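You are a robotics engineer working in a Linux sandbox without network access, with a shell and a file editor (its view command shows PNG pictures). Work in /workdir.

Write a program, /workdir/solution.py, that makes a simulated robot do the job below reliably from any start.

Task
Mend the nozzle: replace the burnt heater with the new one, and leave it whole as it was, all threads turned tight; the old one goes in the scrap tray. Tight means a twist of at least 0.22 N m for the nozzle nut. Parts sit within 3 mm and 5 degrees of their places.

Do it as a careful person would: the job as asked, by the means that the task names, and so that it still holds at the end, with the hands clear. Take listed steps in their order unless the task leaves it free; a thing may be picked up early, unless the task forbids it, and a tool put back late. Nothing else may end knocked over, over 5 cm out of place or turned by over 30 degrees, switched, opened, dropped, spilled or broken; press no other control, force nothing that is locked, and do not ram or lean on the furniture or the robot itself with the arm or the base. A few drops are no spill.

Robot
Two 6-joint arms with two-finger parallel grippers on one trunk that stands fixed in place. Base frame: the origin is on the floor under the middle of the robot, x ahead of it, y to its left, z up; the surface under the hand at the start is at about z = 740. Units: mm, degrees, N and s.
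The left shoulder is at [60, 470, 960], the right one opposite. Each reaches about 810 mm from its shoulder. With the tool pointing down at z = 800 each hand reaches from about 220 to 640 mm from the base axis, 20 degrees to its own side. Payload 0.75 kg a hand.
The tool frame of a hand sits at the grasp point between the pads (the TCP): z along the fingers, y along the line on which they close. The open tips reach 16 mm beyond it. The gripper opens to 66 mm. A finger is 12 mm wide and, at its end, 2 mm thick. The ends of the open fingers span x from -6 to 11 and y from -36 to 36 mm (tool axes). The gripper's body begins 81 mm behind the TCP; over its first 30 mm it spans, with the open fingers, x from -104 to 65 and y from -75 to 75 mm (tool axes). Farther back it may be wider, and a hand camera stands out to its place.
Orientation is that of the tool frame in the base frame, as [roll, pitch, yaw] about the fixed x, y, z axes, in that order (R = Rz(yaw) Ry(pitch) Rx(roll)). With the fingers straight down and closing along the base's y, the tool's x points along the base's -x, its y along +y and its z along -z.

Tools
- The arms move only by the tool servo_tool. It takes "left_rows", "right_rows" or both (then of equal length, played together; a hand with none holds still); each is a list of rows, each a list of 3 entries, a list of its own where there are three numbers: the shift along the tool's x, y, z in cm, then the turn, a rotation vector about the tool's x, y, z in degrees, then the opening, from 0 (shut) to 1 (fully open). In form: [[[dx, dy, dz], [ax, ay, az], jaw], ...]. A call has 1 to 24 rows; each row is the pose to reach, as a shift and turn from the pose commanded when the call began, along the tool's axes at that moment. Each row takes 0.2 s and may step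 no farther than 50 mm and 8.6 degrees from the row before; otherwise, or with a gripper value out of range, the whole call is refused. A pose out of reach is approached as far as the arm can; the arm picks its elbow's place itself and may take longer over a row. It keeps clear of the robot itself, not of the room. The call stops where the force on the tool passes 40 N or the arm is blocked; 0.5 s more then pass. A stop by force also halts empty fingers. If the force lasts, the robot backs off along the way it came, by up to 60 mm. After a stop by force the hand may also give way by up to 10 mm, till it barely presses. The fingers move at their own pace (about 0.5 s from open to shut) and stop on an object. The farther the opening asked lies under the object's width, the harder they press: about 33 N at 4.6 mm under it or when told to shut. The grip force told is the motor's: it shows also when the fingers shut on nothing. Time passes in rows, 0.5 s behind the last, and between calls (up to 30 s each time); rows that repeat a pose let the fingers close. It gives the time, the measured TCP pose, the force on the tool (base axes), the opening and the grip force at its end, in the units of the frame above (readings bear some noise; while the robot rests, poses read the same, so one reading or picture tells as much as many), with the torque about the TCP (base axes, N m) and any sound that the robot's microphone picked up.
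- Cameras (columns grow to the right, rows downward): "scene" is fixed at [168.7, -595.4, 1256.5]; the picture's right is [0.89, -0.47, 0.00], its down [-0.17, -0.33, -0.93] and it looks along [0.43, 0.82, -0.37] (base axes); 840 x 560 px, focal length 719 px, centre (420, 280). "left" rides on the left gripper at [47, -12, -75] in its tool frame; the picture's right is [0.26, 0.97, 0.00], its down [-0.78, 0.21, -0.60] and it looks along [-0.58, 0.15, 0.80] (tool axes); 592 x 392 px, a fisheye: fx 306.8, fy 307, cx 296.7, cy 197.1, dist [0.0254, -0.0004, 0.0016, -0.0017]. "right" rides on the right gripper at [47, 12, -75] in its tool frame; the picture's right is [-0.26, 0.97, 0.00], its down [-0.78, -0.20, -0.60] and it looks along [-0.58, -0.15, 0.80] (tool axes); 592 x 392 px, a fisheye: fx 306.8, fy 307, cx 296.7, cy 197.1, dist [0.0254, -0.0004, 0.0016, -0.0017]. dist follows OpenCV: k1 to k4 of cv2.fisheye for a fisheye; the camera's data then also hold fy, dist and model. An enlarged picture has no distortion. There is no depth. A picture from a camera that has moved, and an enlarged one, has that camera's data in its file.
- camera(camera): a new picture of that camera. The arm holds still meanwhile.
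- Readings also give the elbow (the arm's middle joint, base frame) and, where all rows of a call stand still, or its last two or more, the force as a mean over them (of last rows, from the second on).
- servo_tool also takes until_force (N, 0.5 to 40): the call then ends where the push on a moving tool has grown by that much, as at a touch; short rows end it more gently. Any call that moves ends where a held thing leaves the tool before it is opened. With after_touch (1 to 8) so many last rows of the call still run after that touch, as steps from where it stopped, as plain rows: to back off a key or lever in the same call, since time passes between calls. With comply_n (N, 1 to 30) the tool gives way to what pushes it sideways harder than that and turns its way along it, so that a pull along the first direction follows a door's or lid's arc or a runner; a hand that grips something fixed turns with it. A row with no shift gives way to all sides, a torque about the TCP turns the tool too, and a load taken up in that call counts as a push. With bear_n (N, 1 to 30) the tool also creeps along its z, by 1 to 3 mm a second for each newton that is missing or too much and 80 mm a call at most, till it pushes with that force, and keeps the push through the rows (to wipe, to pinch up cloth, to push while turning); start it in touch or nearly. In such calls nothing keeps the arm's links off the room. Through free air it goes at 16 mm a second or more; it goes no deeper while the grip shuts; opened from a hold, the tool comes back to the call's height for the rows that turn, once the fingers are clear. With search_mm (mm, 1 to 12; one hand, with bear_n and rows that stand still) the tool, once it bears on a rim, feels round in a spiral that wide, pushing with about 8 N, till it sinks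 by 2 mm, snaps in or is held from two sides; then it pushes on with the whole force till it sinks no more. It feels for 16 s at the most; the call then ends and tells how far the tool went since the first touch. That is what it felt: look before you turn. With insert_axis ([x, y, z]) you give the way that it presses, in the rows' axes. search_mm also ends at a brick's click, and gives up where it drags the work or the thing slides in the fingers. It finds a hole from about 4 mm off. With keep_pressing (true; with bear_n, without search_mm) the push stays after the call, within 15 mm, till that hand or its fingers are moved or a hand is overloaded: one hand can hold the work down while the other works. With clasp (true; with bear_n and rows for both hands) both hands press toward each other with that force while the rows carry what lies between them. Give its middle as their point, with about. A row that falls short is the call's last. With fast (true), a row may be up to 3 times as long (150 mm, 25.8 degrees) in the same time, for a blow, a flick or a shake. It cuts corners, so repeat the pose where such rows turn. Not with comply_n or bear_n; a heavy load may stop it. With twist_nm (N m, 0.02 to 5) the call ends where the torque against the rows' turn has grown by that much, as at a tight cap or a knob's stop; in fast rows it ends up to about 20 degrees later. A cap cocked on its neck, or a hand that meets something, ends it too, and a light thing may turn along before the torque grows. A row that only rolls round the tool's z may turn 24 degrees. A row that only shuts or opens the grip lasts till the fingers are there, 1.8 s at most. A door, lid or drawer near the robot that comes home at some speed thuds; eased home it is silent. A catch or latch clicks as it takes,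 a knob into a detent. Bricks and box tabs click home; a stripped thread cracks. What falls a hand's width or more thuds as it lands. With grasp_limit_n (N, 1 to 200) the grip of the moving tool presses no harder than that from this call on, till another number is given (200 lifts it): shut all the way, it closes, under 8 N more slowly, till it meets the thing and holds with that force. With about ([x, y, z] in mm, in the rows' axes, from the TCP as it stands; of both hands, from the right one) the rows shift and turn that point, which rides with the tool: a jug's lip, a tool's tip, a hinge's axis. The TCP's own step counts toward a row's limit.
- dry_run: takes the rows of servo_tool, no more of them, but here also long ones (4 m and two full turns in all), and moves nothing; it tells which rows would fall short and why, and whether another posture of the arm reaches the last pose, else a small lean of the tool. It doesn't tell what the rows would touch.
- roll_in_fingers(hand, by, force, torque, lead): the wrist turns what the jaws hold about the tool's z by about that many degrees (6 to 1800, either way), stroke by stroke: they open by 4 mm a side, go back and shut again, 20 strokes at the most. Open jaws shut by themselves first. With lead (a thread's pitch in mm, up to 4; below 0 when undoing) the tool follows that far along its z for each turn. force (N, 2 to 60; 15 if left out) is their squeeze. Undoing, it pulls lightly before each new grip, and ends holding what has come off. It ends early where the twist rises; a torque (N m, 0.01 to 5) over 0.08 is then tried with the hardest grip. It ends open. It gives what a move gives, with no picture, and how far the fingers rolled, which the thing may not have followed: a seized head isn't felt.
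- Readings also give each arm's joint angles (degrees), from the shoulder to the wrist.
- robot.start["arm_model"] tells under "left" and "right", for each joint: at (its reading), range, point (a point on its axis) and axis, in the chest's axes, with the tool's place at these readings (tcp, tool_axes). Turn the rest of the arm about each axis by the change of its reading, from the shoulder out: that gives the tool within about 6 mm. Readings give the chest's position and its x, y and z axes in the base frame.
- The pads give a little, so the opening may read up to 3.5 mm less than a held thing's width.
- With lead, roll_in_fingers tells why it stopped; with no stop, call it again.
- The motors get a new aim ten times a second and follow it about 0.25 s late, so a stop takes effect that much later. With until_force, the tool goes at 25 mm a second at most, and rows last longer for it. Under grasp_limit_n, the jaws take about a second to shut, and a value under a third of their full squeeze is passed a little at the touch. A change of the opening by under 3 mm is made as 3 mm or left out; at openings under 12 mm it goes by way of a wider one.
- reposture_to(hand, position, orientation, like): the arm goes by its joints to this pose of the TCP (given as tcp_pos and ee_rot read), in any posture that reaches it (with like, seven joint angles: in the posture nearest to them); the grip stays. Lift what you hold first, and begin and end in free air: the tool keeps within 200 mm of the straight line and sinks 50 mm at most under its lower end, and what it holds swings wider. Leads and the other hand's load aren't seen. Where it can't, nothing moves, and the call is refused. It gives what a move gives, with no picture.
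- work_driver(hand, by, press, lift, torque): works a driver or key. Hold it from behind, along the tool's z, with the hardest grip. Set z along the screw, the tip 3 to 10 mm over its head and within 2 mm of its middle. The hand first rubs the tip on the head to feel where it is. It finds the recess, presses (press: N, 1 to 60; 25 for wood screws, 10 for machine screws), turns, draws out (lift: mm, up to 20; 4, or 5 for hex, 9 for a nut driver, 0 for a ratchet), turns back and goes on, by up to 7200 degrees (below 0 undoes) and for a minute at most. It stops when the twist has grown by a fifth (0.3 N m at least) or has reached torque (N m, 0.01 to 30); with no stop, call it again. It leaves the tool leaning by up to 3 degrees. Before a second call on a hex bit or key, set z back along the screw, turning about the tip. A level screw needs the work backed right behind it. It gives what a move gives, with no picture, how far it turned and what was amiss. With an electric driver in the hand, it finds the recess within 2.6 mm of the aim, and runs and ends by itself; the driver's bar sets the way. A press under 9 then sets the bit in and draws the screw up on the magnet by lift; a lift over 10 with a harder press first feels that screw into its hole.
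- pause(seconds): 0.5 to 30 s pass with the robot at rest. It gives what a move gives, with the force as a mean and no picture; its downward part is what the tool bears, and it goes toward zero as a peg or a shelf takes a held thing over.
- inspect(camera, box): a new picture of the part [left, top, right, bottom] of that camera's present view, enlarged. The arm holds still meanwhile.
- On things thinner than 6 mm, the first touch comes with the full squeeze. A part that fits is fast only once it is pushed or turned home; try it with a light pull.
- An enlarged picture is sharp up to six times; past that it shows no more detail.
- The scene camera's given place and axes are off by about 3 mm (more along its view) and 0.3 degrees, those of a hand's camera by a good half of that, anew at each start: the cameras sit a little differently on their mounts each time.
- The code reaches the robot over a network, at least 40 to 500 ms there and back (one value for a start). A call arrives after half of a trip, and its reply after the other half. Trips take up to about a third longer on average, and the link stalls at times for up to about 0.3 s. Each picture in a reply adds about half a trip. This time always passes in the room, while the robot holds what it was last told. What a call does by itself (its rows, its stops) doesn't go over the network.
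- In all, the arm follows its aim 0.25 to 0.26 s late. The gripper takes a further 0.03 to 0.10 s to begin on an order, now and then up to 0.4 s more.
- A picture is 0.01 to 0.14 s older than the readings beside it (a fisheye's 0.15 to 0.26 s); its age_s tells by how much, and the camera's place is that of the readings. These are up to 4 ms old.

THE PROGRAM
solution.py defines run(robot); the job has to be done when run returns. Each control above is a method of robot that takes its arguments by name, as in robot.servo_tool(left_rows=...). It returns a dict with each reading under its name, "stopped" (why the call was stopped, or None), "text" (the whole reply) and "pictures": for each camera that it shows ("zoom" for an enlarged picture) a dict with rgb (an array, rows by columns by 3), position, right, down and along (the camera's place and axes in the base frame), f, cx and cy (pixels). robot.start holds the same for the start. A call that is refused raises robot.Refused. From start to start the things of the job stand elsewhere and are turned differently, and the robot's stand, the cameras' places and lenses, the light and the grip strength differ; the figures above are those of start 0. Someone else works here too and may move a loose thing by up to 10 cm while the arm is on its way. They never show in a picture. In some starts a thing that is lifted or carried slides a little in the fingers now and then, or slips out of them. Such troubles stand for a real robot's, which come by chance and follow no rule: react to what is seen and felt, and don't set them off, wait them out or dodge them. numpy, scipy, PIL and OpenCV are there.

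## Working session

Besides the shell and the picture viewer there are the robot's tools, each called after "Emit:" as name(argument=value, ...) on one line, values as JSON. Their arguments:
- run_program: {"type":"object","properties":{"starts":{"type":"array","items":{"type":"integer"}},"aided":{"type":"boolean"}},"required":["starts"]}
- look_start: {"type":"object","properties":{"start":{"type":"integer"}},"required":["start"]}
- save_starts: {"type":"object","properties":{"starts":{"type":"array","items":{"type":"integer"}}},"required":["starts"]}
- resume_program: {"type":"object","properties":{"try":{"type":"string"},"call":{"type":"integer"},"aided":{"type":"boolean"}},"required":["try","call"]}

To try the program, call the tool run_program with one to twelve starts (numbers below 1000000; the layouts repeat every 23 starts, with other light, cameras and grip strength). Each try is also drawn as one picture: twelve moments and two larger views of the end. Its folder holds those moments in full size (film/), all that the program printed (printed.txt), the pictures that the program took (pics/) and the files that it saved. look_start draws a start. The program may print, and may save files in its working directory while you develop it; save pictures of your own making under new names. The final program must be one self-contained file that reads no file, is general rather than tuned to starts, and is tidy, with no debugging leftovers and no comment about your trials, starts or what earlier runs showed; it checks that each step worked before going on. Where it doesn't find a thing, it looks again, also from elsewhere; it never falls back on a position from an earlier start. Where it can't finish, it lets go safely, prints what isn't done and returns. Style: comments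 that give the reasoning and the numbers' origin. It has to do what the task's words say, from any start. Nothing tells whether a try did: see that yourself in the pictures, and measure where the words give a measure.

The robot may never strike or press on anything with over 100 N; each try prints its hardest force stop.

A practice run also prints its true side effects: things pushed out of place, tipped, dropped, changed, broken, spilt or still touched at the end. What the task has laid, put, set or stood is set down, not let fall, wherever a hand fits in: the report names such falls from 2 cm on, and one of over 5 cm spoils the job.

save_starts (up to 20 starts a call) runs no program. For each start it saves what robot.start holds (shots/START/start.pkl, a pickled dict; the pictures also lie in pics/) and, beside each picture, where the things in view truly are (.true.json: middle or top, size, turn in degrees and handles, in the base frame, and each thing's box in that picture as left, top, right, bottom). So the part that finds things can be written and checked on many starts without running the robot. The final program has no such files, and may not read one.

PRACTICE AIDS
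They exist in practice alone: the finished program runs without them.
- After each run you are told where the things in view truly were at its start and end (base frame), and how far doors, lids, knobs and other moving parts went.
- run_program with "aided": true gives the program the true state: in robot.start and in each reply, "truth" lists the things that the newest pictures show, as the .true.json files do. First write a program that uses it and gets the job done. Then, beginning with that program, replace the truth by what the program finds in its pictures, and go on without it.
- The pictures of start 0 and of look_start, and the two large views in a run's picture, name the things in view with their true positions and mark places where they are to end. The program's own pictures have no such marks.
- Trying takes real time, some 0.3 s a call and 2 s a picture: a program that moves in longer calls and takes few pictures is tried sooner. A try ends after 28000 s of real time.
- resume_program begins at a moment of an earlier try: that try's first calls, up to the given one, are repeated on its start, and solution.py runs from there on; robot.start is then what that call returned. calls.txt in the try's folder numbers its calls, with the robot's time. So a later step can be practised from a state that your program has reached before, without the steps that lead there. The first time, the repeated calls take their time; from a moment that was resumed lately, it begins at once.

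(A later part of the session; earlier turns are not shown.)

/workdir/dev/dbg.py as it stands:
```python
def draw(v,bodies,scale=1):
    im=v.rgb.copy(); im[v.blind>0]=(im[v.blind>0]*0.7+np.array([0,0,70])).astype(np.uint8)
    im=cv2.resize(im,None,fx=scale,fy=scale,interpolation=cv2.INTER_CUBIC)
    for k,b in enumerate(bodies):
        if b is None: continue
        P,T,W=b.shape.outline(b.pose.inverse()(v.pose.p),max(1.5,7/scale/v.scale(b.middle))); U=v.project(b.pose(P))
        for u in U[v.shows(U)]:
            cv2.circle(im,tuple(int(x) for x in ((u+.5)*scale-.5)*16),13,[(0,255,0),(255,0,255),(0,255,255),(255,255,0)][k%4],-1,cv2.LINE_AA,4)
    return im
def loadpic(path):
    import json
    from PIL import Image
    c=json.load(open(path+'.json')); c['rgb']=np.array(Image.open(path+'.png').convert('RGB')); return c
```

View /tmp/m.png

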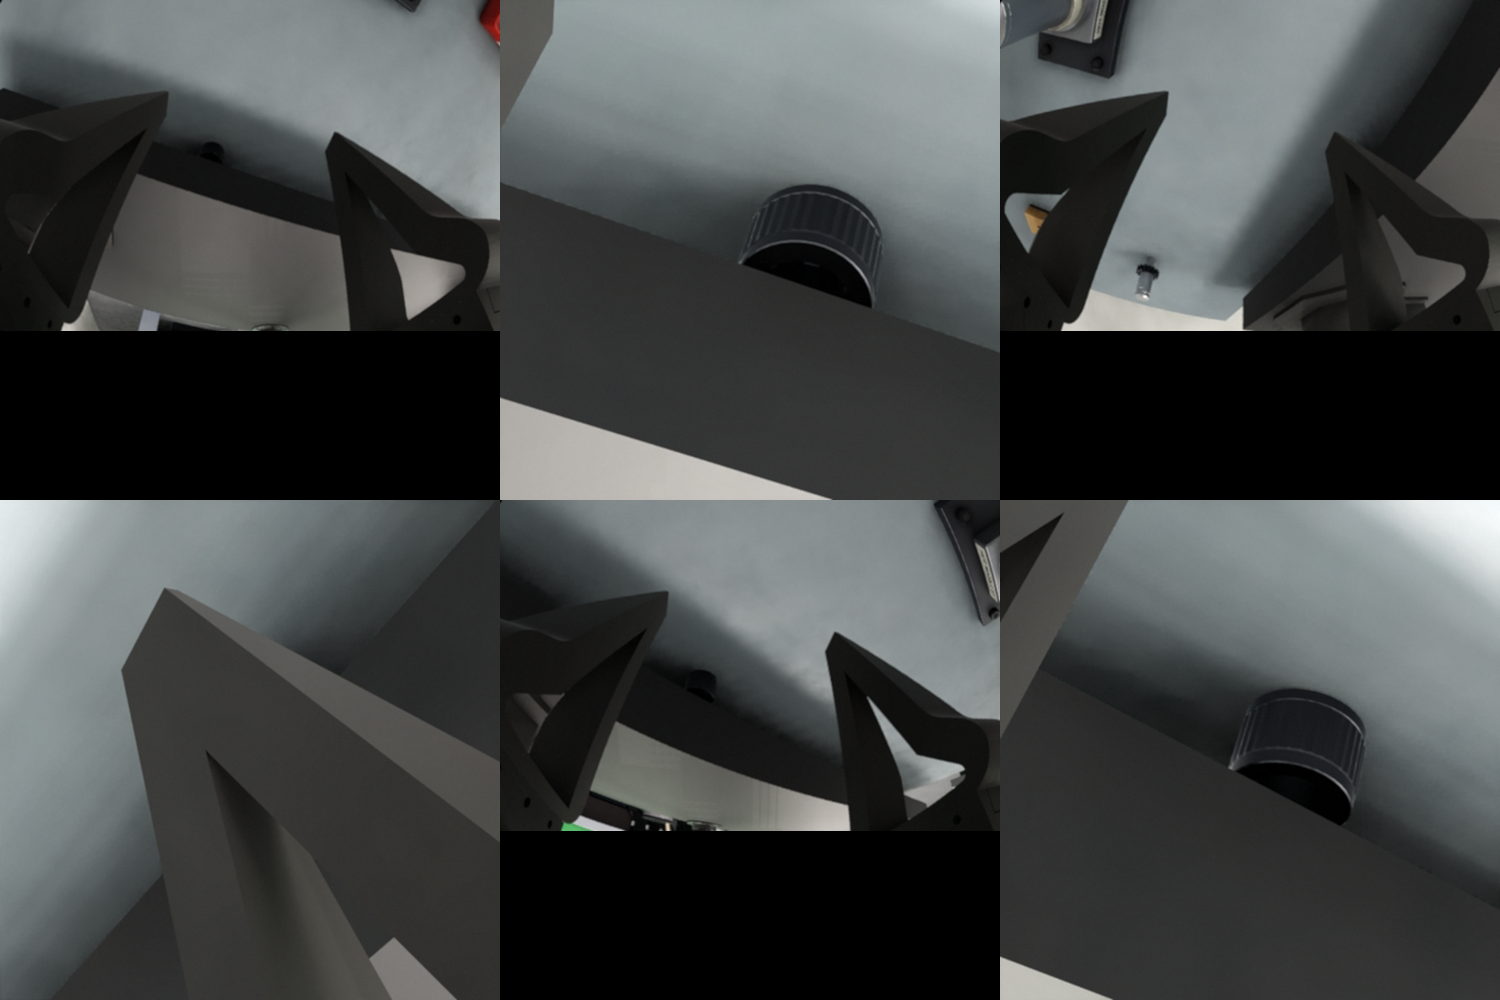

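```bash
cd /workdir; ls; wc -l src/*.py; cat dev/build.sh; cat /tmp/ed.py
```

```text
__pycache__
dev
pics
runs
shots
solution.py
src
start0
  299 src/a_geometry.py
  343 src/b_vision.py
  279 src/c_arm.py
  397 src/d_job.py
  539 src/e_steps.py
 1857 total
#!/bin/bash
cd /workdir
if [ "$1" = final ]; then cat src/[a-z]_*.py | sed '/^\s*note(/d' > solution.py
else { cat src/[a-z]_*.py; echo; echo; sed '/^def loadpic/,$d' dev/dbg.py; cat dev/hooks.py; } > solution.py; fi
python3 -m py_compile solution.py && wc -l solution.py
def sub(path, old, new, count=1):
    s = open(path).read()
    assert s.count(old) >= 1, (path, old)
    assert count != 1 or s.count(old) == 1, (path, old, s.count(old))
    open(path, 'w').write(s.replace(old, new))
A, B, C, D, E = ['/workdir/src/' + n for n in ('a_geometry.py', 'b_vision.py', 'c_arm.py', 'd_job.py', 'e_steps.py')]
```

```bash
cd /workdir; cat src/a_geometry.py; cat src/c_arm.py
```

```text
"""Replace the burnt heater of the hot-runner nozzle.

The nozzle is a stack on a bolted post: ring, heater, cover tube, copper tip, nut.
The tip's collar (17 mm) is slimmer than the thread (20 mm) that heater and cover must
pass anyway, so the tip stays in its seat.  The order is: nut off, cover off, old heater
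to the tray, new heater on, cover on, nut on and tight.

The arms are soft and read some millimetres and degrees wrong, while the fits leave about
1 mm.  So every part is measured by fitting its known outline to a picture, the bolted
base serves as the yardstick for the arm, and the joints' friction is offset in each move.

Units: mm, N, N m; angles in degrees unless a name says otherwise.
"""
import collections
import contextlib
import copy
import functools
import itertools

import cv2
import numpy as np
from scipy.spatial import KDTree
from scipy.spatial.transform import Rotation

TABLE = 740.0  # height of the work top, from the robot's description
MIDDLE = np.array([500, 0, TABLE])  # of what the arms can reach
X, Y, Z = np.eye(3)


class Trouble(Exception):
    """A step did not work; the text says what was seen or felt."""


class Missing(Trouble):
    """No camera shows a thing from anywhere, so that trying again is of no use."""


class Stuck(Trouble):
    """A part does not come off the post at a light pull."""


@contextlib.contextmanager
def another_try():
    """Tell of a trouble and go on to the next round of the loop that this stands in."""
    try:
        yield
    except Missing:
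        raise
    except Trouble as trouble:
        print(f"Trying again, since {trouble}.")
        note("TROUBLE", trouble)


# ---------------------------------------------------------------- poses

def turn(axis, degrees):
    """Rotation matrix about a unit axis."""
    return Rotation.from_rotvec(np.radians(degrees) * np.asarray(axis, float)).as_matrix()


def rotvec(matrix):
    """Rotation vector of a matrix, in degrees."""
    return Rotation.from_matrix(matrix).as_rotvec(degrees=True)


def swing(a, b):
    """The smallest rotation that takes unit vector a to unit vector b."""
    normal = np.cross(a, b)
    size = np.linalg.norm(normal)
    if size < 1e-9:
        return np.eye(3) if a @ b > 0 else turn(X, 180)
    return turn(normal / size, np.degrees(np.arctan2(size, a @ b)))


def bearing(vector):
    """Direction of a vector seen from above."""
    return np.degrees(np.arctan2(vector[1], vector[0]))


class Pose:
    """A rigid frame: origin p, axes in the columns of R."""

    def __init__(self, p, R=None):
        self.p = np.array(p, float)
        self.R = np.eye(3) if R is None else np.array(R, float)

    def __matmul__(self, other):
        return Pose(self(other.p), self.R @ other.R)

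    def __call__(self, points):
        return np.asarray(points, float) @ self.R.T + self.p

    def inverse(self):
        return Pose(-self.R.T @ self.p, self.R.T)

    def shifted(self, step):
        return Pose(self.p + step, self.R)

    def turned(self, rotation, about):
        return Pose(about + rotation @ (self.p - about), rotation @ self.R)

    def towards(self, other, share):
        step = Rotation.from_rotvec(share * rotvec(other.R @ self.R.T), degrees=True)
        return Pose(self.p + share * (other.p - self.p), step.as_matrix() @ self.R)

    @property
    def axis(self):
        return self.R[:, 2]


# ---------------------------------------------------------------- shapes

class Solid:
    """An upright cylinder (half = radius) or box (half = two half widths) on a shape's axis.

    trust weighs its edges in a fit; colour names the test that its surface should pass.
    """

    def __init__(self, half, low, high, trust=1.0, colour=None):
        self.round = np.isscalar(half)
        self.half = np.array([half, half] if self.round else half, float)
        self.low, self.high, self.trust, self.colour = low, high, trust, colour

    def hides(self, points, eye):
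        """Which of the points have this solid between themselves and the eye."""
        skin = 0.15  # points on the solid's own surface must stay visible
        way = eye - points
        way = np.where(np.abs(way) < 1e-9, 1e-9, way)
        first = (np.r_[-self.half, self.low] + skin - points) / way
        last = (np.r_[self.half, self.high] - skin - points) / way
        enter = np.maximum(np.minimum(first, last).max(1), 0)
        leave = np.minimum(np.maximum(first, last).min(1), 1)
        if self.round:
            a = (way[:, :2] ** 2).sum(1)
            b = (points[:, :2] * way[:, :2]).sum(1)
            c = (points[:, :2] ** 2).sum(1) - (self.half[0] - skin) ** 2
            root = np.sqrt(np.maximum(b * b - a * c, 0))
            enter, leave = np.maximum(enter, (-b - root) / a), np.minimum(leave, (root - b) / a)
        return enter < leave

    def distance(self, points):
        """Distance of points from the solid, negative inside."""
        if self.round:
            sides = [np.hypot(points[:, 0], points[:, 1]) - self.half[0]]
        else:
            sides = list((np.abs(points[:, :2]) - self.half).T)
        gaps = np.array(sides + [np.maximum(self.low - points[:, 2], points[:, 2] - self.high)])
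        return np.linalg.norm(np.maximum(gaps, 0), axis=0) + np.minimum(gaps.max(0), 0)

    def hull(self, margin=0.0):
        """Points round the lower rim, then round the upper one, that span the solid."""
        rim = circle_points(1, 0, 0.4)[0][:, :2] if self.round else [(1, 1), (-1, 1), (-1, -1), (1, -1)]
        return np.array([[*(self.half + margin) * xy, z]
                         for z in (self.low - margin, self.high + margin) for xy in rim])

    def edges(self, eye, step):
        """Rims and side outlines as seen from the eye: a list of (points, tangents)."""
        if not self.round:
            c = self.hull()
            return [line_points(c[k + i], c[k + (i + 1) % 4], step) for k in (0, 4) for i in range(4)]
        radius, away = self.half[0], np.hypot(eye[0], eye[1])
        found = [circle_points(radius, z, step) for z in (self.low, self.high)]
        if away > 1.02 * radius:
            for side in (1, -1):
                foot = radius * turn(Z, bearing(eye) + side * np.degrees(np.arccos(radius / away))) @ X
                found.append(line_points(foot + self.low * Z, foot + self.high * Z, step))
        return found

    def surface(self, eye):
        """Some points on the faces that are turned to the eye."""
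        if self.round and abs(eye[2]) > 6 * (np.hypot(eye[0], eye[1]) - self.half[0]):  # seen end on
            return circle_points(self.half[0] - 1.5, self.high if eye[2] > 0 else self.low, 8)[0]
        if self.round:
            return np.array([self.half[0] * turn(Z, bearing(eye) + a) @ X + z * Z for a in (-45, 0, 45)
                             for z in np.linspace(self.low, self.high, 6)[1:-1]])
        return np.array([[i * self.half[0], j * self.half[1], self.high]
                         for i in (-0.8, 0, 0.8) for j in (-0.8, -0.4, 0, 0.4, 0.8)])


def line_points(a, b, step):
    length = np.linalg.norm(b - a)
    count = max(1, int(length / step))
    return a + np.outer((np.arange(count) + 0.5) / count, b - a), np.tile((b - a) / length, (count, 1))


def circle_points(radius, z, step):
    a = np.linspace(0, 2 * np.pi, max(12, int(2 * np.pi * radius / step)), endpoint=False)
    return (np.c_[radius * np.cos(a), radius * np.sin(a), np.full(len(a), z)],
            np.c_[-np.sin(a), np.cos(a), np.zeros(len(a))])


class Shape:
    """Solids on one axis, origin at the foot; rims are further circular edges as (radius, z).

    mouth is the radius of the opening in the top, through which rims in the bore can be seen.
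    """

    def __init__(self, name, solids, rims=(), mouth=0.0):
        self.name, self.solids, self.rims, self.mouth = name, solids, rims, mouth
        self.radius = max(s.half.max() for s in solids)
        self.height = max([s.high for s in solids] + [z for _, z in rims])
        self.round = all(s.round for s in solids)

    def hides(self, points, eye):
        return np.any([s.hides(points, eye) for s in self.solids], axis=0)

    def outline(self, eye, step):
        """Visible edge points with their tangents and weights; all in the shape's frame."""
        pieces = [(p, t, s.trust) for s in self.solids for p, t in s.edges(eye, step)]
        pieces += [(*circle_points(radius, z, step), 1.0) for radius, z in self.rims]
        points = np.concatenate([p for p, _, _ in pieces])
        tangents = np.concatenate([t for _, t, _ in pieces])
        weights = np.concatenate([np.full(len(p), w) for p, _, w in pieces])
        seen = ~self.hides(points, eye)
        if eye[2] > self.height:
            at_top = points + (eye - points) * (self.height - points[:, 2:]) / (eye[2] - points[:, 2:])
            seen |= np.hypot(at_top[:, 0], at_top[:, 1]) < self.mouth
        return points[seen], tangents[seen], weights[seen]

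    def swatches(self, eye):
        """(colour, visible surface points) for each solid with a telling colour."""
        patches = [(s.colour, s.surface(eye)) for s in self.solids if s.colour]
        return [(colour, points[~self.hides(points, eye)]) for colour, points in patches]


class Tray(Shape):
    """Its long straight edges let a fit slide, so it is also asked that the red ends at each wall."""

    def swatches(self, eye):
        box, outside = self.solids[0], []
        for out, along in ((X, Y), (-X, Y), (Y, X), (-Y, X)):
            wall = box.half @ np.abs(out[:2])
            height = box.low if eye @ out > wall else box.high  # where the sight line passes clear of the wall
            outside.append(("not red", (wall + 10) * out + np.outer(range(-40, 41, 20), along) + height * Z))
        return super().swatches(eye) + outside


# Sizes are those at which the edges show in enlarged pictures, chamfers and windings included.
HEATER_RIMS = [(12.3, 62), (11.3, 61), (12.3, 0)]
NEW_HEATER = Shape("new heater", [Solid(15.15, 0.5, 62, colour="brass")], HEATER_RIMS, 12.3)
OLD_HEATER = Shape("burnt heater", [Solid(15.15, 0.5, 62, colour="dark")], HEATER_RIMS, 12.3)
COVER = Shape("cover tube", [Solid(19.1, 0.3, 67, colour="steel")], [(11.2, 67), (19.1, 63.7), (16.1, 0), (17.1, 0)])
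NUT = Shape("nozzle nut", [Solid(17.05, 0.3, 24.85, colour="dark")], [(5.8, 25), (17.1, 22), (10.25, 0), (11.5, 0)])
HEATERS = (NEW_HEATER, OLD_HEATER)  # both ends of a heater are alike
TRAY = Tray("scrap tray", [Solid((60, 80), 0, 35, colour="red")])
TRAY_FLOOR = 4.0

# Heights on the nozzle, above the table, measured in pictures like the sizes.
RING_TOP, POST_TOP, THREAD_TOP, COLLAR_TOP, TIP_TOP = 52.0, 117.0, 131.5, 140.0, 155.0
NUT_SEAT = RING_TOP + COVER.height
PITCH, THREAD_TURNS = 1.5, 4.0  # the nut rises by 6 mm in four turns, and is then free
NUT_FREE = NUT_SEAT + PITCH * THREAD_TURNS
# Plate, block, neck, ring, post, thread and the tip's collar and cone.  The ring has some play
# and the thread shows many edges, so they count for less in a fit.
BASE = [Solid((44.65, 69.7), 0.5, 11.5, colour="dark"), Solid((29.5, 33.9), 11.5, 29.5, 0.5), Solid(25, 29.5, 42, 0.5),
        Solid(22.1, 42, RING_TOP, 0.3), Solid(11, RING_TOP, POST_TOP - 1.5),
        Solid(9.8, POST_TOP - 1.5, THREAD_TOP, 0.3), Solid(8.5, THREAD_TOP, COLLAR_TOP - 0.3),
        Solid(5, COLLAR_TOP - 0.3, 144, 0.2), Solid(2.5, 144, TIP_TOP - 2, 0.0)]


def nozzle_shape(stack, coloured=False):
    """The nozzle with the given parts on it; stack maps each part to the height of its foot.

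    Without their colours it still fits when another part has come on top.
    """
    parts = [Solid(s.radius, z, z + s.height, 1.0 if s is NUT else 0.2, s.solids[0].colour if coloured else None)
             for s, z in stack.items()]
    return Shape("nozzle", BASE + parts)


class Body:
    """A shape at a pose in the room."""

    def __init__(self, shape, pose):
        self.shape, self.pose = shape, pose

    @property
    def middle(self):
        return self.pose(Z * self.shape.height / 2)

    def shifted(self, step):
        return Body(self.shape, self.pose.shifted(step))

    def turned(self, rotation):
        return Body(self.shape, self.pose.turned(rotation, self.middle))

    def flipped(self):
        return self.turned(turn(self.pose.R @ X, 180))

    def distance(self, points):
        local = self.pose.inverse()(points)
        return np.min([s.distance(local) for s in self.shape.solids], axis=0)

    def hulls(self, margin=0.0):
        return [self.pose(s.hull(margin)) for s in self.shape.solids]

    def points(self):
        return np.concatenate(self.hulls())



# ---------------------------------------------------------------- arm

UPPER, FORE, HAND = 305.8, 300.0, 200.0  # link lengths from the arm model; HAND is wrist to TCP
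REACH = 588.0  # shoulder to wrist; the robot stops following a little beyond this
# Joint ranges (waist, shoulder, elbow, forearm roll, wrist pitch, wrist roll) with some margin;
# the wrist pitch also keeps clear of the stretched wrist and of the hand meeting the forearm.
RANGE = np.array([[-120, -45, 20, -100, 15, -165], [120, 79, 150, 100, 106, 165]])
# Command minus reading for a joint that is falling (first row) or rising: friction and weight.
# They hold with the wrist 420 mm out; the shoulder's 2.2 degrees between the two are 20 mm at the hand.
LAG = np.array([[-0.09, -2.45, -0.78, -0.08, -0.15, -0.1], [0.14, -0.2, 0.05, 0.08, 0.22, 0.1]])
STILL = np.array([0.02, 0.07, 0.04, 0.05, 0.05, 0.2])  # joint steps too small to be worth making
DOWN = np.diag([-1.0, 1.0, -1.0])  # fingers down, camera on the -x side
FULL_OPENING = 66.0


def hand_turn(heading, tilt):
    """Fingers down, then leaning by `tilt` toward the compass heading; the camera is behind them."""
    return turn(Z, heading) @ DOWN @ turn(Y, -tilt)


def finger_hulls(opening):
    """Both fingers in the tool frame, as wedges traced from the hand camera's pictures."""
    sections = ((17, -3, 9, 4), (-45, -12, 28, 26), (-62, -14, 34, 32))  # z, x from, x to, thickness
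    return [np.array([(x, side * (opening / 2 + y), z) for z, low, high, thick in sections
                      for x in (low, high) for y in (0, thick)], float) for side in (1, -1)]


# The gripper's body as the description gives it, the camera, and the way up to the wrist.
HAND_HULL = np.array([(x, y, z) for x in np.linspace(-104, 65, 8) for y in np.linspace(-75, 75, 7) for z in (-81, -111)]
                     + [(47 + x, y, -70) for x in (-20, 20) for y in (-32, 0, 32)]
                     + [(x, y, z) for x in (-55, 0, 55) for y in (-45, 0, 45) for z in (-140, -170, -200, -230)], float)


def eased(count):
    """Shares of a way for `count` rows, starting and ending gently."""
    return (1 - np.cos(np.pi * np.arange(1, count + 1) / count)) / 2


def row_count(a, b, pace):
    """Rows for an eased move whose fastest row goes `pace` mm or a sixth as many degrees."""
    return max(1, int(np.ceil(1.57 * max(np.linalg.norm(b.p - a.p), 6 * np.linalg.norm(rotvec(b.R @ a.R.T))) / pace)))


class Arm:
    """One arm with its gripper and camera.

    reading is the pose that the motors report, pose the true one as last calibrated, and
    command the pose last asked for, from which the robot counts the rows of a call.  The robot
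    doesn't tell its command, so that is only an estimate while the arm is not in_step.
    """

    def __init__(self, robot, side):
        self.robot, self.side = robot, side
        self.shoulder = np.add(robot.start["chest position"], robot.start["arm_model"][side]["point"][1])
        self.error = Pose(np.zeros(3))  # true against read pose, in axes that turn with the waist
        self.calibrated = False
        self.jaw, self.held = 1.0, None
        self.barred = []  # poses on the way to which the arm was stopped
        self.note(robot.start)
        self.command, self.in_step = self.neutral(), False
        self.lens = Camera(robot.start["pictures"][side]).moved(self.reading.inverse())

    def note(self, reply):
        rotation = Rotation.from_euler("xyz", reply[self.side + "_ee_rot"], degrees=True)
        self.reading = Pose(reply[self.side + "_tcp_pos"], rotation.as_matrix())
        self.opening = reply[self.side + "_opening"]
        self.twist = self.reading.axis @ reply[self.side + "_torque"]
        self.posture = list(reply[self.side + "_joint angles"])

    # Geometry

    def joints(self, pose):
        wrist = pose.p - HAND * pose.axis - self.shoulder
        bend = np.arccos(np.clip((wrist @ wrist - UPPER ** 2 - FORE ** 2) / (2 * UPPER * FORE), -1, 1))
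        lean = (np.arctan2(np.hypot(wrist[0], wrist[1]), wrist[2])
                - np.arctan2(FORE * np.sin(bend), UPPER + FORE * np.cos(bend)))
        m = (turn(Z, bearing(wrist)) @ turn(Y, np.degrees(lean + bend))).T @ pose.R
        return np.r_[bearing(wrist), np.degrees([lean, bend, np.arctan2(m[1, 2], m[0, 2]), np.arccos(m[2, 2]),
                                                 np.arctan2(m[2, 1], -m[2, 0])])]

    def pose_at(self, joints):
        pose = Pose(self.shoulder)
        for angle, axis, length in zip(joints, (Z, Y, Y, Z, Y, Z), (0, UPPER, FORE, 0, HAND, 0)):
            pose = pose @ Pose(np.zeros(3), turn(axis, angle)) @ Pose(length * Z)
        return pose

    def heading(self, point):
        return bearing(point - self.shoulder)

    def as_true(self, pose):
        waist = turn(Z, self.heading(pose.p))
        return Pose(pose.p + waist @ self.error.p, waist @ self.error.R @ waist.T @ pose.R)

    def as_read(self, pose):
        waist = turn(Z, self.heading(pose.p - turn(Z, self.heading(pose.p)) @ self.error.p))
        return Pose(pose.p - waist @ self.error.p, waist @ self.error.R.T @ waist.T @ pose.R)

    @property
    def pose(self):
        return self.as_true(self.reading)

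    def correct(self, motion):
        """Take it that the hand truly is where this motion brings its supposed pose."""
        true, waist = motion @ self.pose, turn(Z, self.heading(self.reading.p))
        self.error = Pose(waist.T @ (true.p - self.reading.p), waist.T @ true.R @ self.reading.R.T @ waist)
        self.calibrated = True

    def stretch(self, pose):
        return np.linalg.norm(pose.p - HAND * pose.axis - self.shoulder)

    def reaches(self, pose, spare):
        """Whether the arm gets to a pose with so many millimetres, and a fifth as many degrees, to spare."""
        read = self.as_read(pose)
        joints = self.joints(read)
        return min(REACH - self.stretch(read), *5 * (joints - RANGE[0]), *5 * (RANGE[1] - joints)) > spare

    def shuns(self, pose):
        return any(np.linalg.norm(pose.p - other.p) < 90 and np.linalg.norm(rotvec(pose.R @ other.R.T)) < 8
                   for other in self.barred)

    def aim(self, pose):
        """Joint angles for a true pose, short of their stops; beyond its reach the hand leans outward."""
        read = self.as_read(pose)
        across = turn(Z, self.heading(read.p)) @ -Y
        for _ in range(200):
            if self.stretch(read) < REACH:
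                return np.clip(self.joints(read), RANGE[0] - 8, RANGE[1] + 8)
            read = read.turned(turn(across, 0.2), read.p)
        raise Trouble("a pose is out of reach")

    def fingers(self):
        return [self.pose(hull) for hull in finger_hulls(self.opening)]

    def load(self):
        """The held part where it is in the room."""
        return Body(self.held.shape, self.pose @ self.held.pose)

    def holds(self):
        """Whether the opening fits the held part.  The pads give, so it reads about 1 mm under the width."""
        return self.held is not None and abs(self.opening - (2 * self.held.shape.radius - 1)) < 2.5

    # Motion

    def call(self, rows, end, **options):
        """Play rows that end at the command `end`; returns why they were stopped, if they were."""
        try:
            reply = self.robot.servo_tool(**{self.side + "_rows": rows}, **options)
        except self.robot.Refused as refusal:
            raise Trouble(f"the {self.side} arm refused a move: {refusal}") from refusal
        self.note(reply)
        self.command = end
        fell_short = [line for line in reply["text"].splitlines() if "out of reach" in line]
        stopped = reply["stopped"] or " ".join(fell_short) or None
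        if stopped:  # the robot has put its command back to about where the hand got
            self.command, self.in_step = self.neutral(), False
        return stopped

    def get_in_step(self):
        """Ask outright for the pose that the hand is at, so that the robot's command is known again."""
        pose = self.neutral()
        angles = Rotation.from_matrix(pose.R).as_euler("xyz", degrees=True)
        with contextlib.suppress(self.robot.Refused):  # too near to things; the estimate must do till later
            reply = self.robot.reposture_to(hand=self.side, position=pose.p.tolist(), orientation=angles.tolist(),
                                            like=self.posture)
            self.note(reply)
            self.command, self.in_step = pose, not reply["stopped"]

    def send(self, commands):
        steps = [self.command]
        for pose in commands:  # no row may go over 50 mm or 8.6 degrees
            last, count = steps[-1], row_count(steps[-1], pose, 75)
            steps += [last.towards(pose, (k + 1) / count) for k in range(count)]
        for first in range(1, len(steps), 24):
            part = steps[first:first + 24]
            shifts = [self.command.inverse() @ pose for pose in part]
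            stopped = self.call([[(s.p / 10).tolist(), rotvec(s.R).tolist(), self.jaw] for s in shifts], part[-1])
            if stopped:
                if "held thing" not in stopped:
                    self.barred.append(self.as_true(commands[-1]))
                raise Trouble(f"the {self.side} arm did not get there ({stopped})")

    def lags(self, joints):
        """The farther out the wrist is, the more the shoulder has to lift and the more the arm sags."""
        out = np.sin(np.radians([joints[1], joints[1] + joints[2]])) @ [UPPER, FORE]
        lag = LAG.copy()
        lag[0, 1] += np.interp(out, [300, 420, 590], [0.85, 0, -0.25])
        lag[1, 1] += np.interp(out, [300, 420, 590], [0.15, 0, -0.25])
        lag[1, 2] += np.interp(out, [480, 590], [0, -0.25])
        return lag

    def neutral(self):
        """The command in the middle of the friction, at which the hand stays and pushes on nothing."""
        at = self.joints(self.reading)
        return self.pose_at(at + self.lags(at).mean(0))

    def follow(self, aims):
        """Run through joint angles, each joint led by the lag that belongs to its direction."""
        at = self.joints(self.reading)
        lag, commands = self.joints(self.command) - at, []
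        for aim in aims:
            moving = np.abs(aim - at) > STILL
            lag = np.where(moving, np.where(aim > at, *self.lags(aim)[::-1]), lag)
            if not commands:  # take up the friction first, so that all joints start together
                commands.append(at + lag)
            at = np.where(moving, aim, at)
            commands.append(at + lag)
        self.send([self.pose_at(joints) for joints in commands + commands[-1:]])

    def line(self, start, goal, pace):
        return [self.aim(start.towards(goal, share)) for share in eased(row_count(start, goal, pace))]

    def move(self, *goals, pace=18.0):
        """Go through true poses in straight lines."""
        self.follow([aim for a, b in zip((self.pose, *goals), goals) for aim in self.line(a, b, pace)])

    def settle(self, goal, within):
        """Come down on a pose till the hand is within so many millimetres of it sideways.

        Most of a miss is chance, so the hand mainly tries again; only what the tries have
        in common is offset, soonest in height.  The waist alone can be nudged reliably.
        """
        waist, misses, trim = turn(Z, self.heading(goal.p)), [], np.zeros(3)
        for _ in range(7):
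            miss = waist.T @ (goal.p - self.pose.p)
            if abs(miss[2]) < 2 and np.hypot(miss[0], miss[1]) < within:
                return
            if abs(miss[2]) < 2 and abs(miss[0]) < 0.8 * within:
                self.move(self.pose.shifted(miss[1] * waist @ Y))
                continue
            aim = goal.shifted(waist @ trim)
            self.move(*([aim] if miss[2] < -8 else [aim.shifted(10 * Z), aim]), pace=8)
            misses.append(waist.T @ (aim.p - self.pose.p))
            trim = np.sum(misses, axis=0) / (len(misses) + np.array([2, 2, 0.5]))

    def press(self, goal, depth):
        """Lower the hand to `depth` mm under a pose; how far above that pose it was held up.

        The soft arm pushes with about 0.8 N for each millimetre that it falls short.
        """
        self.move(goal.shifted(-depth * Z), pace=6)
        return self.pose.p[2] - goal.p[2]

    def relax(self):
        self.send([self.neutral()])

    def set_jaw(self, opening, **options):
        self.jaw = min(1.0, opening / FULL_OPENING)
        self.call([[[0, 0, 0], [0, 0, 0], self.jaw]] * 2, self.command, **options)

    def roll(self, degrees, advance=0.0, pace=23.5, **options):
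        """Turn the wrist alone, clockwise as seen from behind, and advance along the fingers.

        Returns why it was stopped, if it was.
        """
        count = int(np.ceil(abs(degrees) / pace))
        for first in range(0, count, 24):
            shares = np.arange(1, min(24, count - first) + 1) / count
            rows = [[[0, 0, advance / 10 * share], [0, 0, degrees * share], self.jaw] for share in shares]
            end = self.command @ Pose(advance * shares[-1] * Z, turn(Z, degrees * shares[-1]))
            stopped = self.call(rows, end, **options)
            if stopped:  # at a twist, the robot puts back only the roll of its command
                self.command = self.pose_at([*self.joints(end)[:5], self.joints(self.reading)[5]])
                return stopped
        return None

    # Pictures

    def view(self, points=None, margin=0.0):
        """A picture by the hand's camera, enlarged to these points if any, with the fingers masked."""
        if points is None:
            picture = self.robot.camera(camera=self.side)["pictures"][self.side]
        else:
            box = self.lens.moved(self.pose).box(points, margin)
            picture = self.robot.inspect(camera=self.side, box=box)["pictures"]["zoom"]
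        view = View(picture)
        self.reading = view.pose @ self.lens.pose.inverse()  # the joints may have crept since the last reply
        return view.moved(self.pose @ self.reading.inverse()).masked(self.fingers())
```

```bash
cd /workdir; cat src/b_vision.py
```

```text
# ---------------------------------------------------------------- pictures

# A change in brightness of 4 % a pixel counts half.  Stronger edges gain little, so glare can't outvote faint rims.
CLEAR_EDGE = 0.04


class Camera:
    """Place and lens of the camera that took a picture."""

    def __init__(self, picture):
        u, _, vt = np.linalg.svd(np.array([picture[k] for k in ("right", "down", "along")], float).T)
        self.pose = Pose(picture["position"], u @ vt)
        self.size = np.array(np.shape(picture["rgb"])[1::-1])
        self.focal = np.array([picture["f"], picture.get("fy", picture["f"])], float)
        self.centre = np.array([picture["cx"], picture["cy"]], float) - 0.5
        self.fisheye = picture.get("dist") if picture.get("model") == "fisheye" else None

    def moved(self, motion):
        other = copy.copy(self)
        other.pose = motion @ self.pose
        return other

    def project(self, points):
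        local = (np.asarray(points, float) - self.pose.p) @ self.pose.R
        flat, depth = local[..., :2], local[..., 2:]
        if self.fisheye is None:
            return self.centre + self.focal * flat / np.maximum(depth, 1.0)
        off = np.maximum(np.linalg.norm(flat, axis=-1, keepdims=True), 1e-9)
        theta = np.minimum(np.arctan2(off, depth), 1.5)
        bent = theta * (1 + sum(k * theta ** (2 * i + 2) for i, k in enumerate(self.fisheye)))
        return self.centre + self.focal * flat * bent / off

    def directions(self, points, tangents):
        """Unit vectors in the picture along edges that run through these points."""
        along = self.project(points + 0.1 * tangents) - self.project(points)
        return along / (np.linalg.norm(along, axis=-1, keepdims=True) + 1e-12)

    def scale(self, point):
        """Pixels for one millimetre at this point."""
        return self.focal[0] / np.linalg.norm(point - self.pose.p)

    def box(self, points, margin):
        """The part of the frame that holds these points and `margin` mm around them."""
        pixels, margin = self.project(points), margin * self.scale(points.mean(0))
        low = np.clip(pixels.min(0) - margin, 0, self.size - 40)
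        high = np.clip(pixels.max(0) + margin, low + 40, self.size)
        return [int(v) for v in (*low, *high)]


class View(Camera):
    """A picture with its camera."""

    def __init__(self, picture):
        super().__init__(picture)
        self.rgb = np.ascontiguousarray(np.asarray(picture["rgb"])[..., :3])
        # Logarithms make an edge equally strong in bright and dim light.
        self.log = cv2.GaussianBlur(np.log(self.rgb.astype(np.float32) + 20), (0, 0), 0.8)
        self.blind = np.zeros(self.rgb.shape[:2], np.uint8)
        self.cache = {}

    def masked(self, hulls):
        """The same view, blind wherever one of these convex clouds of points stands."""
        other = copy.copy(self)
        other.blind = self.blind.copy()
        for points in hulls:
            points = points[(points - self.pose.p) @ self.pose.axis > 5]
            if len(points) > 2:
                pixels = np.clip(self.project(points), -20000, 20000).astype(np.int32)
                cv2.fillConvexPoly(other.blind, cv2.convexHull(pixels), 1)
        return other

    def pick(self, image, pixels, shrink=1):
        """Values of an image at pixels; the image may be smaller than the picture."""
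        at = ((pixels + 0.5) / shrink).astype(int)
        return image[np.clip(at[..., 1], 0, image.shape[0] - 1), np.clip(at[..., 0], 0, image.shape[1] - 1)]

    def frames(self, pixels):
        return ((pixels > 2) & (pixels < self.size - 3)).all(-1)

    def shows(self, pixels):
        return self.frames(pixels) & (self.pick(self.blind, pixels) == 0)

    def edge_maps(self, shrink):
        """Edge strength (0 to 1) for eight edge directions, in a shrunk copy of the picture."""
        if shrink not in self.cache:
            small = cv2.resize(self.log, None, fx=1 / shrink, fy=1 / shrink, interpolation=cv2.INTER_AREA)
            gx, gy = cv2.Sobel(small, cv2.CV_32F, 1, 0) / 8, cv2.Sobel(small, cv2.CV_32F, 0, 1) / 8
            maps = []
            for a in np.arange(8) * np.pi / 8:
                across = np.linalg.norm(gy * np.cos(a) - gx * np.sin(a), axis=2)
                along = np.linalg.norm(gx * np.cos(a) + gy * np.sin(a), axis=2)
                edge = np.maximum(across - along - 0.005, 0)  # the offset takes out the grain
                maps.append(cv2.GaussianBlur(edge / (edge + CLEAR_EDGE), (0, 0), 0.6))
            self.cache[shrink] = np.array(maps)
        return self.cache[shrink]

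    def table_colour(self):
        """The grey-blue in which this picture shows the work top in front of the robot.

        Dark and reddish spots are other things.  A close-up without enough table takes it as in even light.
        """
        pixels = self.project(np.array([450, 0, TABLE]) + grid(240, 2, X, 3 * Y))
        colours = self.pick(self.rgb, pixels[self.shows(pixels)]).astype(float)
        colours = colours[(colours.min(1) > 55) & (colours[:, 0] < 1.12 * colours[:, 2])]
        return np.median(colours, axis=0) if len(colours) > 50 else np.array([115, 127, 135])

    def colour_map(self, colour):
        """Where the picture has the named colour.  Dividing by the table's colour takes out light and cast."""
        if colour not in self.cache:
            smooth = cv2.GaussianBlur(self.rgb.astype(np.float32), (0, 0), 1.0)
            r, g, b = ((smooth + 4) / (self.table_colour() + 4)).transpose(2, 0, 1)
            light = (r + g + b) / 3
            # The tray shows 3.5 to 5 times as much red as green, and steel that mirrors it about half of that.
            # Steel is up to 1.35 times as light as the table, the leaflet's paper 1.5 times and more.
            # Copper shows three times as much red as blue, the nut round it equal amounts.
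            red = (r > 2.6 * g) & (r > 2.6 * b)
            tests = {"red": red,
                     "not red": ~red,
                     "brass": (r > 1.35 * b) & (g > 1.15 * b) & (g > 0.6 * r) & (b < 1.1),
                     "copper": r > 1.8 * b,
                     "dark": (light < 0.6) & (r < 2.6 * g),
                     "steel": (light > 0.3) & (light < 1.45) & ((r < 1.4 * b) | (r < 2.6 * g) & (g < 1.15 * b)),
                     "table": (light > 0.55) & (light < 1.35) & (r < 1.2 * b) & (r > 0.8 * b)}
            self.cache[colour] = tests[colour].astype(np.float32)
        return self.cache[colour]

    def cluttered(self, pixels, strength=0.35):
        """Which pixels show an edge of this strength, or another colour than the table's."""
        edge = self.pick(self.edge_maps(2).max(0), pixels, 2) > strength
        return edge | (self.pick(self.colour_map("table"), pixels) == 0)

    def is_bare(self, spot, radius):
        offsets = grid(radius, 3)
        pixels = self.project(spot + offsets[np.linalg.norm(offsets, axis=1) < radius])
        return self.shows(pixels).all() and not self.cluttered(pixels).any()

    def table_round(self, body):
        """The share of a body's surroundings that has the colour of the table or the tray."""
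        ring = self.masked(body.hulls(20)).blind > self.masked(body.hulls(6)).blind
        return (self.colour_map("table") + self.colour_map("red"))[ring].sum() / max(ring.sum(), 1)

    def patches(self, shape):
        """Up to ten places on the table that stand out from their surroundings by a shape's size and colour."""
        step = 4
        places = MIDDLE + shape.height / 2 * Z + grid(700, step)
        pixels, side = self.project(places), round(np.sqrt(len(places)))
        hits = self.shows(pixels) * self.cluttered(pixels) * self.pick(self.colour_map(shape.solids[0].colour), pixels)
        hits = hits.reshape(side, side)
        middle, round_about = (cv2.GaussianBlur(hits, (0, 0), k * shape.radius / step) for k in (1, 4))
        reachable = (places[:, 0] > 170) & (places[:, 0] < 760)  # from the robot's deck to the end of its reach
        sharp = np.linalg.norm(places - self.pose.p, axis=1) < 2.2 * self.focal[0]  # a pixel spans under 2.2 mm
        score, found = (middle - round_about).ravel() * reachable * sharp, []
        while len(found) < 10 and score.max() > 0.12:
            found.append(places[score.argmax()])
            score[np.linalg.norm(places - found[-1], axis=1) < 3.5 * shape.radius] = 0
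        return found

    def profiles(self, pixels, across, reach):
        """Edge strength on a line across each outline point, from -reach to reach pixels."""
        along = np.c_[-across[:, 1], across[:, 0]]
        strips = (pixels[:, None, None] + np.arange(-reach - 1, reach + 2)[:, None, None] * across[:, None, None]
                  + np.array([-2, 0, 2])[:, None] * along[:, None, None])
        flat = strips.reshape(len(pixels), -1, 2).astype(np.float32)
        values = cv2.remap(self.log, flat[..., 0], flat[..., 1], cv2.INTER_LINEAR,
                           borderMode=cv2.BORDER_REPLICATE).reshape(strips.shape[:3] + (3,)).mean(2)
        return np.linalg.norm(values[:, 2:] - values[:, :-2], axis=2) / 2


def rate_colour(view, body, offsets):
    """For each offset of a body, how far its surface has the right colours (1: fully)."""
    rating = np.ones(len(offsets))
    for colour, patch in body.shape.swatches(body.pose.inverse()(view.pose.p)):
        pixels = view.project(body.pose(patch) + offsets[:, None])
        seen = view.shows(pixels)
        hits = (view.pick(view.colour_map(colour), pixels) * seen).sum(1)
        # Glare and shade spoil some points, so six in ten earn full marks.
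        rating *= 0.25 + 0.75 * np.minimum((hits + 0.5) / (0.6 * seen.sum(1) + 0.6), 1)
    return rating


def rate_edges(view, body, offsets, spacing):
    """For each offset of a body, how far edges lie within about `spacing` mm of its outline."""
    points, tangents, weights = body.shape.outline(body.pose.inverse()(view.pose.p), max(2.5, body.shape.radius / 12))
    points, weights = body.pose(points), np.sqrt(weights)
    along = view.directions(points, tangents @ body.pose.R.T)
    direction = np.round(np.arctan2(along[:, 1], along[:, 0]) / np.pi * 8).astype(int) % 8
    shrink = int(np.clip(round(0.55 * spacing * view.scale(body.middle)), 1, 12))
    pixels = view.project(points + offsets[:, None])
    seen, strength = view.shows(pixels) * weights, np.zeros(pixels.shape[:2])
    for k, edges in enumerate(view.edge_maps(shrink)):
        strength[:, direction == k] = view.pick(edges, pixels[:, direction == k], shrink)
    # A body of which less than half shows can't earn full marks.
    return (strength * seen).sum(1) / np.maximum(seen.sum(1), 0.5 * weights.sum())


def grid(reach, spacing, first=X, second=Y):
    """Offsets on a square grid in the plane of two directions."""
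    steps = spacing * np.arange(-np.ceil(reach / spacing), np.ceil(reach / spacing) + 1)
    return (steps[:, None, None] * first + steps[:, None] * second).reshape(-1, 3)


def shortlist(view, bodies, offsets, spacing, keep):
    """Try each body at all offsets; the best placings of the best few, and as many runners-up.

    At this coarse scale a shadow's edge or a streak of light can outdo the true outline.
    """
    winners, runners_up = [], []
    for body in bodies:
        colour = rate_colour(view, body, offsets)
        if colour.max() > 0.3:
            likely = colour >= min(0.6, colour.max())
            rating = colour[likely] * rate_edges(view, body, offsets[likely], spacing)
            best = np.argsort(-rating)[:150]
            places = offsets[likely][best]
            beaten = np.tril(np.linalg.norm(places[:, None] - places, axis=2) < 1.5 * spacing, -1).any(1)
            peaks = [(rating[best[k]], body.shifted(places[k])) for k in np.flatnonzero(~beaten)[:4]]
            winners += peaks[:1]
            runners_up += peaks[1:]
    return [body for found in (winners, runners_up) for _, body in sorted(found, key=lambda peak: -peak[0])[:keep]]


def sweep(view, bodies, reach, spacing, keep=4):
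    """Slide bodies up to `reach` mm over the table; the best placings.

    The area is cut into tiles so small that one outline serves for a whole tile.
    """
    middle = bodies[0].middle
    tile = min(max(0.12 * np.linalg.norm(middle - view.pose.p), 8 * spacing), 2 * reach)
    tiles = [step for step in grid(reach - tile / 2, tile)
             if view.frames(view.project(middle + step + grid(tile / 2, tile / 4))).any()]
    return shortlist(view, [body.shifted(step) for step in tiles for body in bodies],
                     grid(tile / 2, spacing), spacing, keep)


def slopes(view, points, across, pivot):
    """Pixels by which points move across their edges for a shift (mm) and a turn (radians) about the pivot."""
    pixels = view.project(points)
    shift = np.stack([((view.project(points + 0.01 * e) - pixels) * across).sum(1) / 0.01 for e in (X, Y, Z)], 1)
    return np.c_[shift, np.cross(points - pivot, shift)]


def nudged(body, step):
    return body.turned(Rotation.from_rotvec(step[3:]).as_matrix()).shifted(step[:3])


def holding(body, stiffness):
    """What holds a pose in a fit.  No edge tells a round part's spin, so that is locked."""
    spin = np.r_[0, 0, 0, body.pose.axis] * body.shape.round
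    return np.diag(stiffness) + 1e8 * np.outer(spin, spin)


def visible_outline(view, body):
    """The outline that shows: its points, their unit normals in the picture, weights, and shares of the whole.

    Rims that are seen edge on crowd together in the picture; their shares are less by as much.
    """
    pose, scale = body.pose, view.scale(body.middle)
    points, tangents, weights = body.shape.outline(pose.inverse()(view.pose.p), max(0.8, 3 / scale))
    pixels = view.project(pose(points))
    seen = view.shows(pixels) & (weights > 0)
    shares = weights / KDTree(pixels).query_ball_point(pixels, max(1.5 * scale, 4), return_length=True)
    along = view.directions(pose(points[seen]), tangents[seen] @ pose.R.T)
    return points[seen], np.c_[along[:, 1], -along[:, 0]], weights[seen], shares[seen] / shares.sum()


def refine(view, start, slack, stiffness, needed):
    """Fit a body that is within `slack` mm of its place to the picture's edges.

    stiffness holds the pose where the edges don't settle it.  Returns the fitted body and its
    support: the share of its outline that lies on edges, less for wrong colours, and less if not
    the needed share of it is in view, since a bit of outline would fit any edge.
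    """
    body, scale = start, view.scale(start.middle)
    # The search narrows to 0.22 mm, less than the gap between a chamfer's two edges.
    for blur in np.geomspace(max(slack * scale, 2.0), max(0.22 * scale, 1.0), 5 if slack > 1 else 3):
        points, across, weights, shares = visible_outline(view, body)
        if len(points) < 15:
            return start, 0.0
        pixels, reach = view.project(body.pose(points)), int(3 * blur) + 2
        profile = view.profiles(pixels, across, reach)
        a, b, c = profile[:, :-2], profile[:, 1:-1], profile[:, 2:]
        peak = (b > a) & (b >= c) & (b > 0.012)
        where = np.arange(1 - reach, reach) + np.where(peak, (a - c) / np.minimum(a - 2 * b + c, -1e-9) / 2, 0)
        strength = np.where(peak, b / (b + CLEAR_EDGE), 0)
        for _ in range(6):  # Gauss-Newton steps, each point drawn to its likeliest edge
            world = body.pose(points)
            gaps = where - ((view.project(world) - pixels) * across).sum(1)[:, None]
            pull = strength * np.exp(-0.5 * (gaps / blur) ** 2)
            gap, match = gaps[np.arange(len(gaps)), pull.argmax(1)], pull.max(1)
            slope, weight = slopes(view, world, across, body.middle), match * weights / blur ** 2
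            drift = np.r_[body.middle - start.middle, np.radians(rotvec(body.pose.R @ start.pose.R.T))]
            normal = slope.T @ (slope * weight[:, None]) + holding(body, stiffness)
            body = nudged(body, np.linalg.solve(normal, slope.T @ (weight * gap) - stiffness * drift))
    support = np.average(match, weights=shares) * min(1.0, shares.sum() / needed) ** 2
    return body, support * rate_colour(view, body, np.zeros((1, 3)))[0]


def rate_ends(view, body):
    """Support for what tells a part's ends apart: the opening, unless it is seen edge on, and the cover's groove.

    The nut's groove tells nothing, since its knurl ends in a like line near the other end.
    """
    def rate(rims):
        solids = [Solid(shape.radius, solid.low, solid.high, 0.0) for solid in shape.solids]
        return refine(view, Body(Shape("rims", solids, rims), body.pose), 0.6, np.repeat([30, 1e5], 3), 0.01)[1]

    shape, sight = body.shape, view.pose.p - body.middle
    facing = np.interp(abs(sight @ body.pose.axis) / np.linalg.norm(sight), [0.15, 0.5], [0, 1])
    groove = rate([rim for rim in shape.rims if rim[0] >= shape.radius]) if shape is COVER else 0
    return groove + facing * rate([rim for rim in shape.rims if rim[0] < shape.radius])


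def hops(view, body, stiffness):
    """Poses some way off in the least certain directions, each with the millimetres by which its outline has moved."""
    points, across, weights, _ = visible_outline(view, body)
    lever = np.repeat([1, body.shape.height / 2], 3)  # makes turns comparable with shifts
    slope = slopes(view, body.pose(points), across, body.middle) / max(0.45 * view.scale(body.middle), 1.5)
    normal = slope.T @ (slope * weights[:, None]) / weights.sum() + holding(body, stiffness)
    values, vectors = np.linalg.eigh(normal / np.outer(lever, lever))
    steps = (vectors / np.sqrt(values)).T[:6 - body.shape.round] / lever
    return [(nudged(body, size * step), 0.45 * abs(size)) for step in steps for size in (0.6, -0.6, 2, -2, 5, -5)]


def best_fit(view, guesses, slack, leeway, needed=0.3):
    """Refine several guesses; the winner and its support.

    leeway is (mm, degrees) that the pose may be off, each one number or three for the room's axes.
    Windings, grooves and chamfers give edges side by side, so the winner hops to get off a wrong one.
    """
    stiffness = 1 / np.r_[np.broadcast_to(leeway[0], 3), np.radians(np.broadcast_to(leeway[1], 3))] ** 2
    best, support, starts = None, 0.0, [(guess, slack) for guess in guesses]
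    for _ in range(5):
        body, rating = max((refine(view, *start, stiffness, needed) for start in starts),
                           key=lambda fit: fit[1], default=(None, 0.0))
        if rating < support + 0.01:
            break
        best, support = body, rating
        if support < 0.2:  # nothing like it
            break
        starts = [(hop, max(0.6, 0.66 * moved)) for hop, moved in hops(view, best, stiffness)]
    return best, support
```

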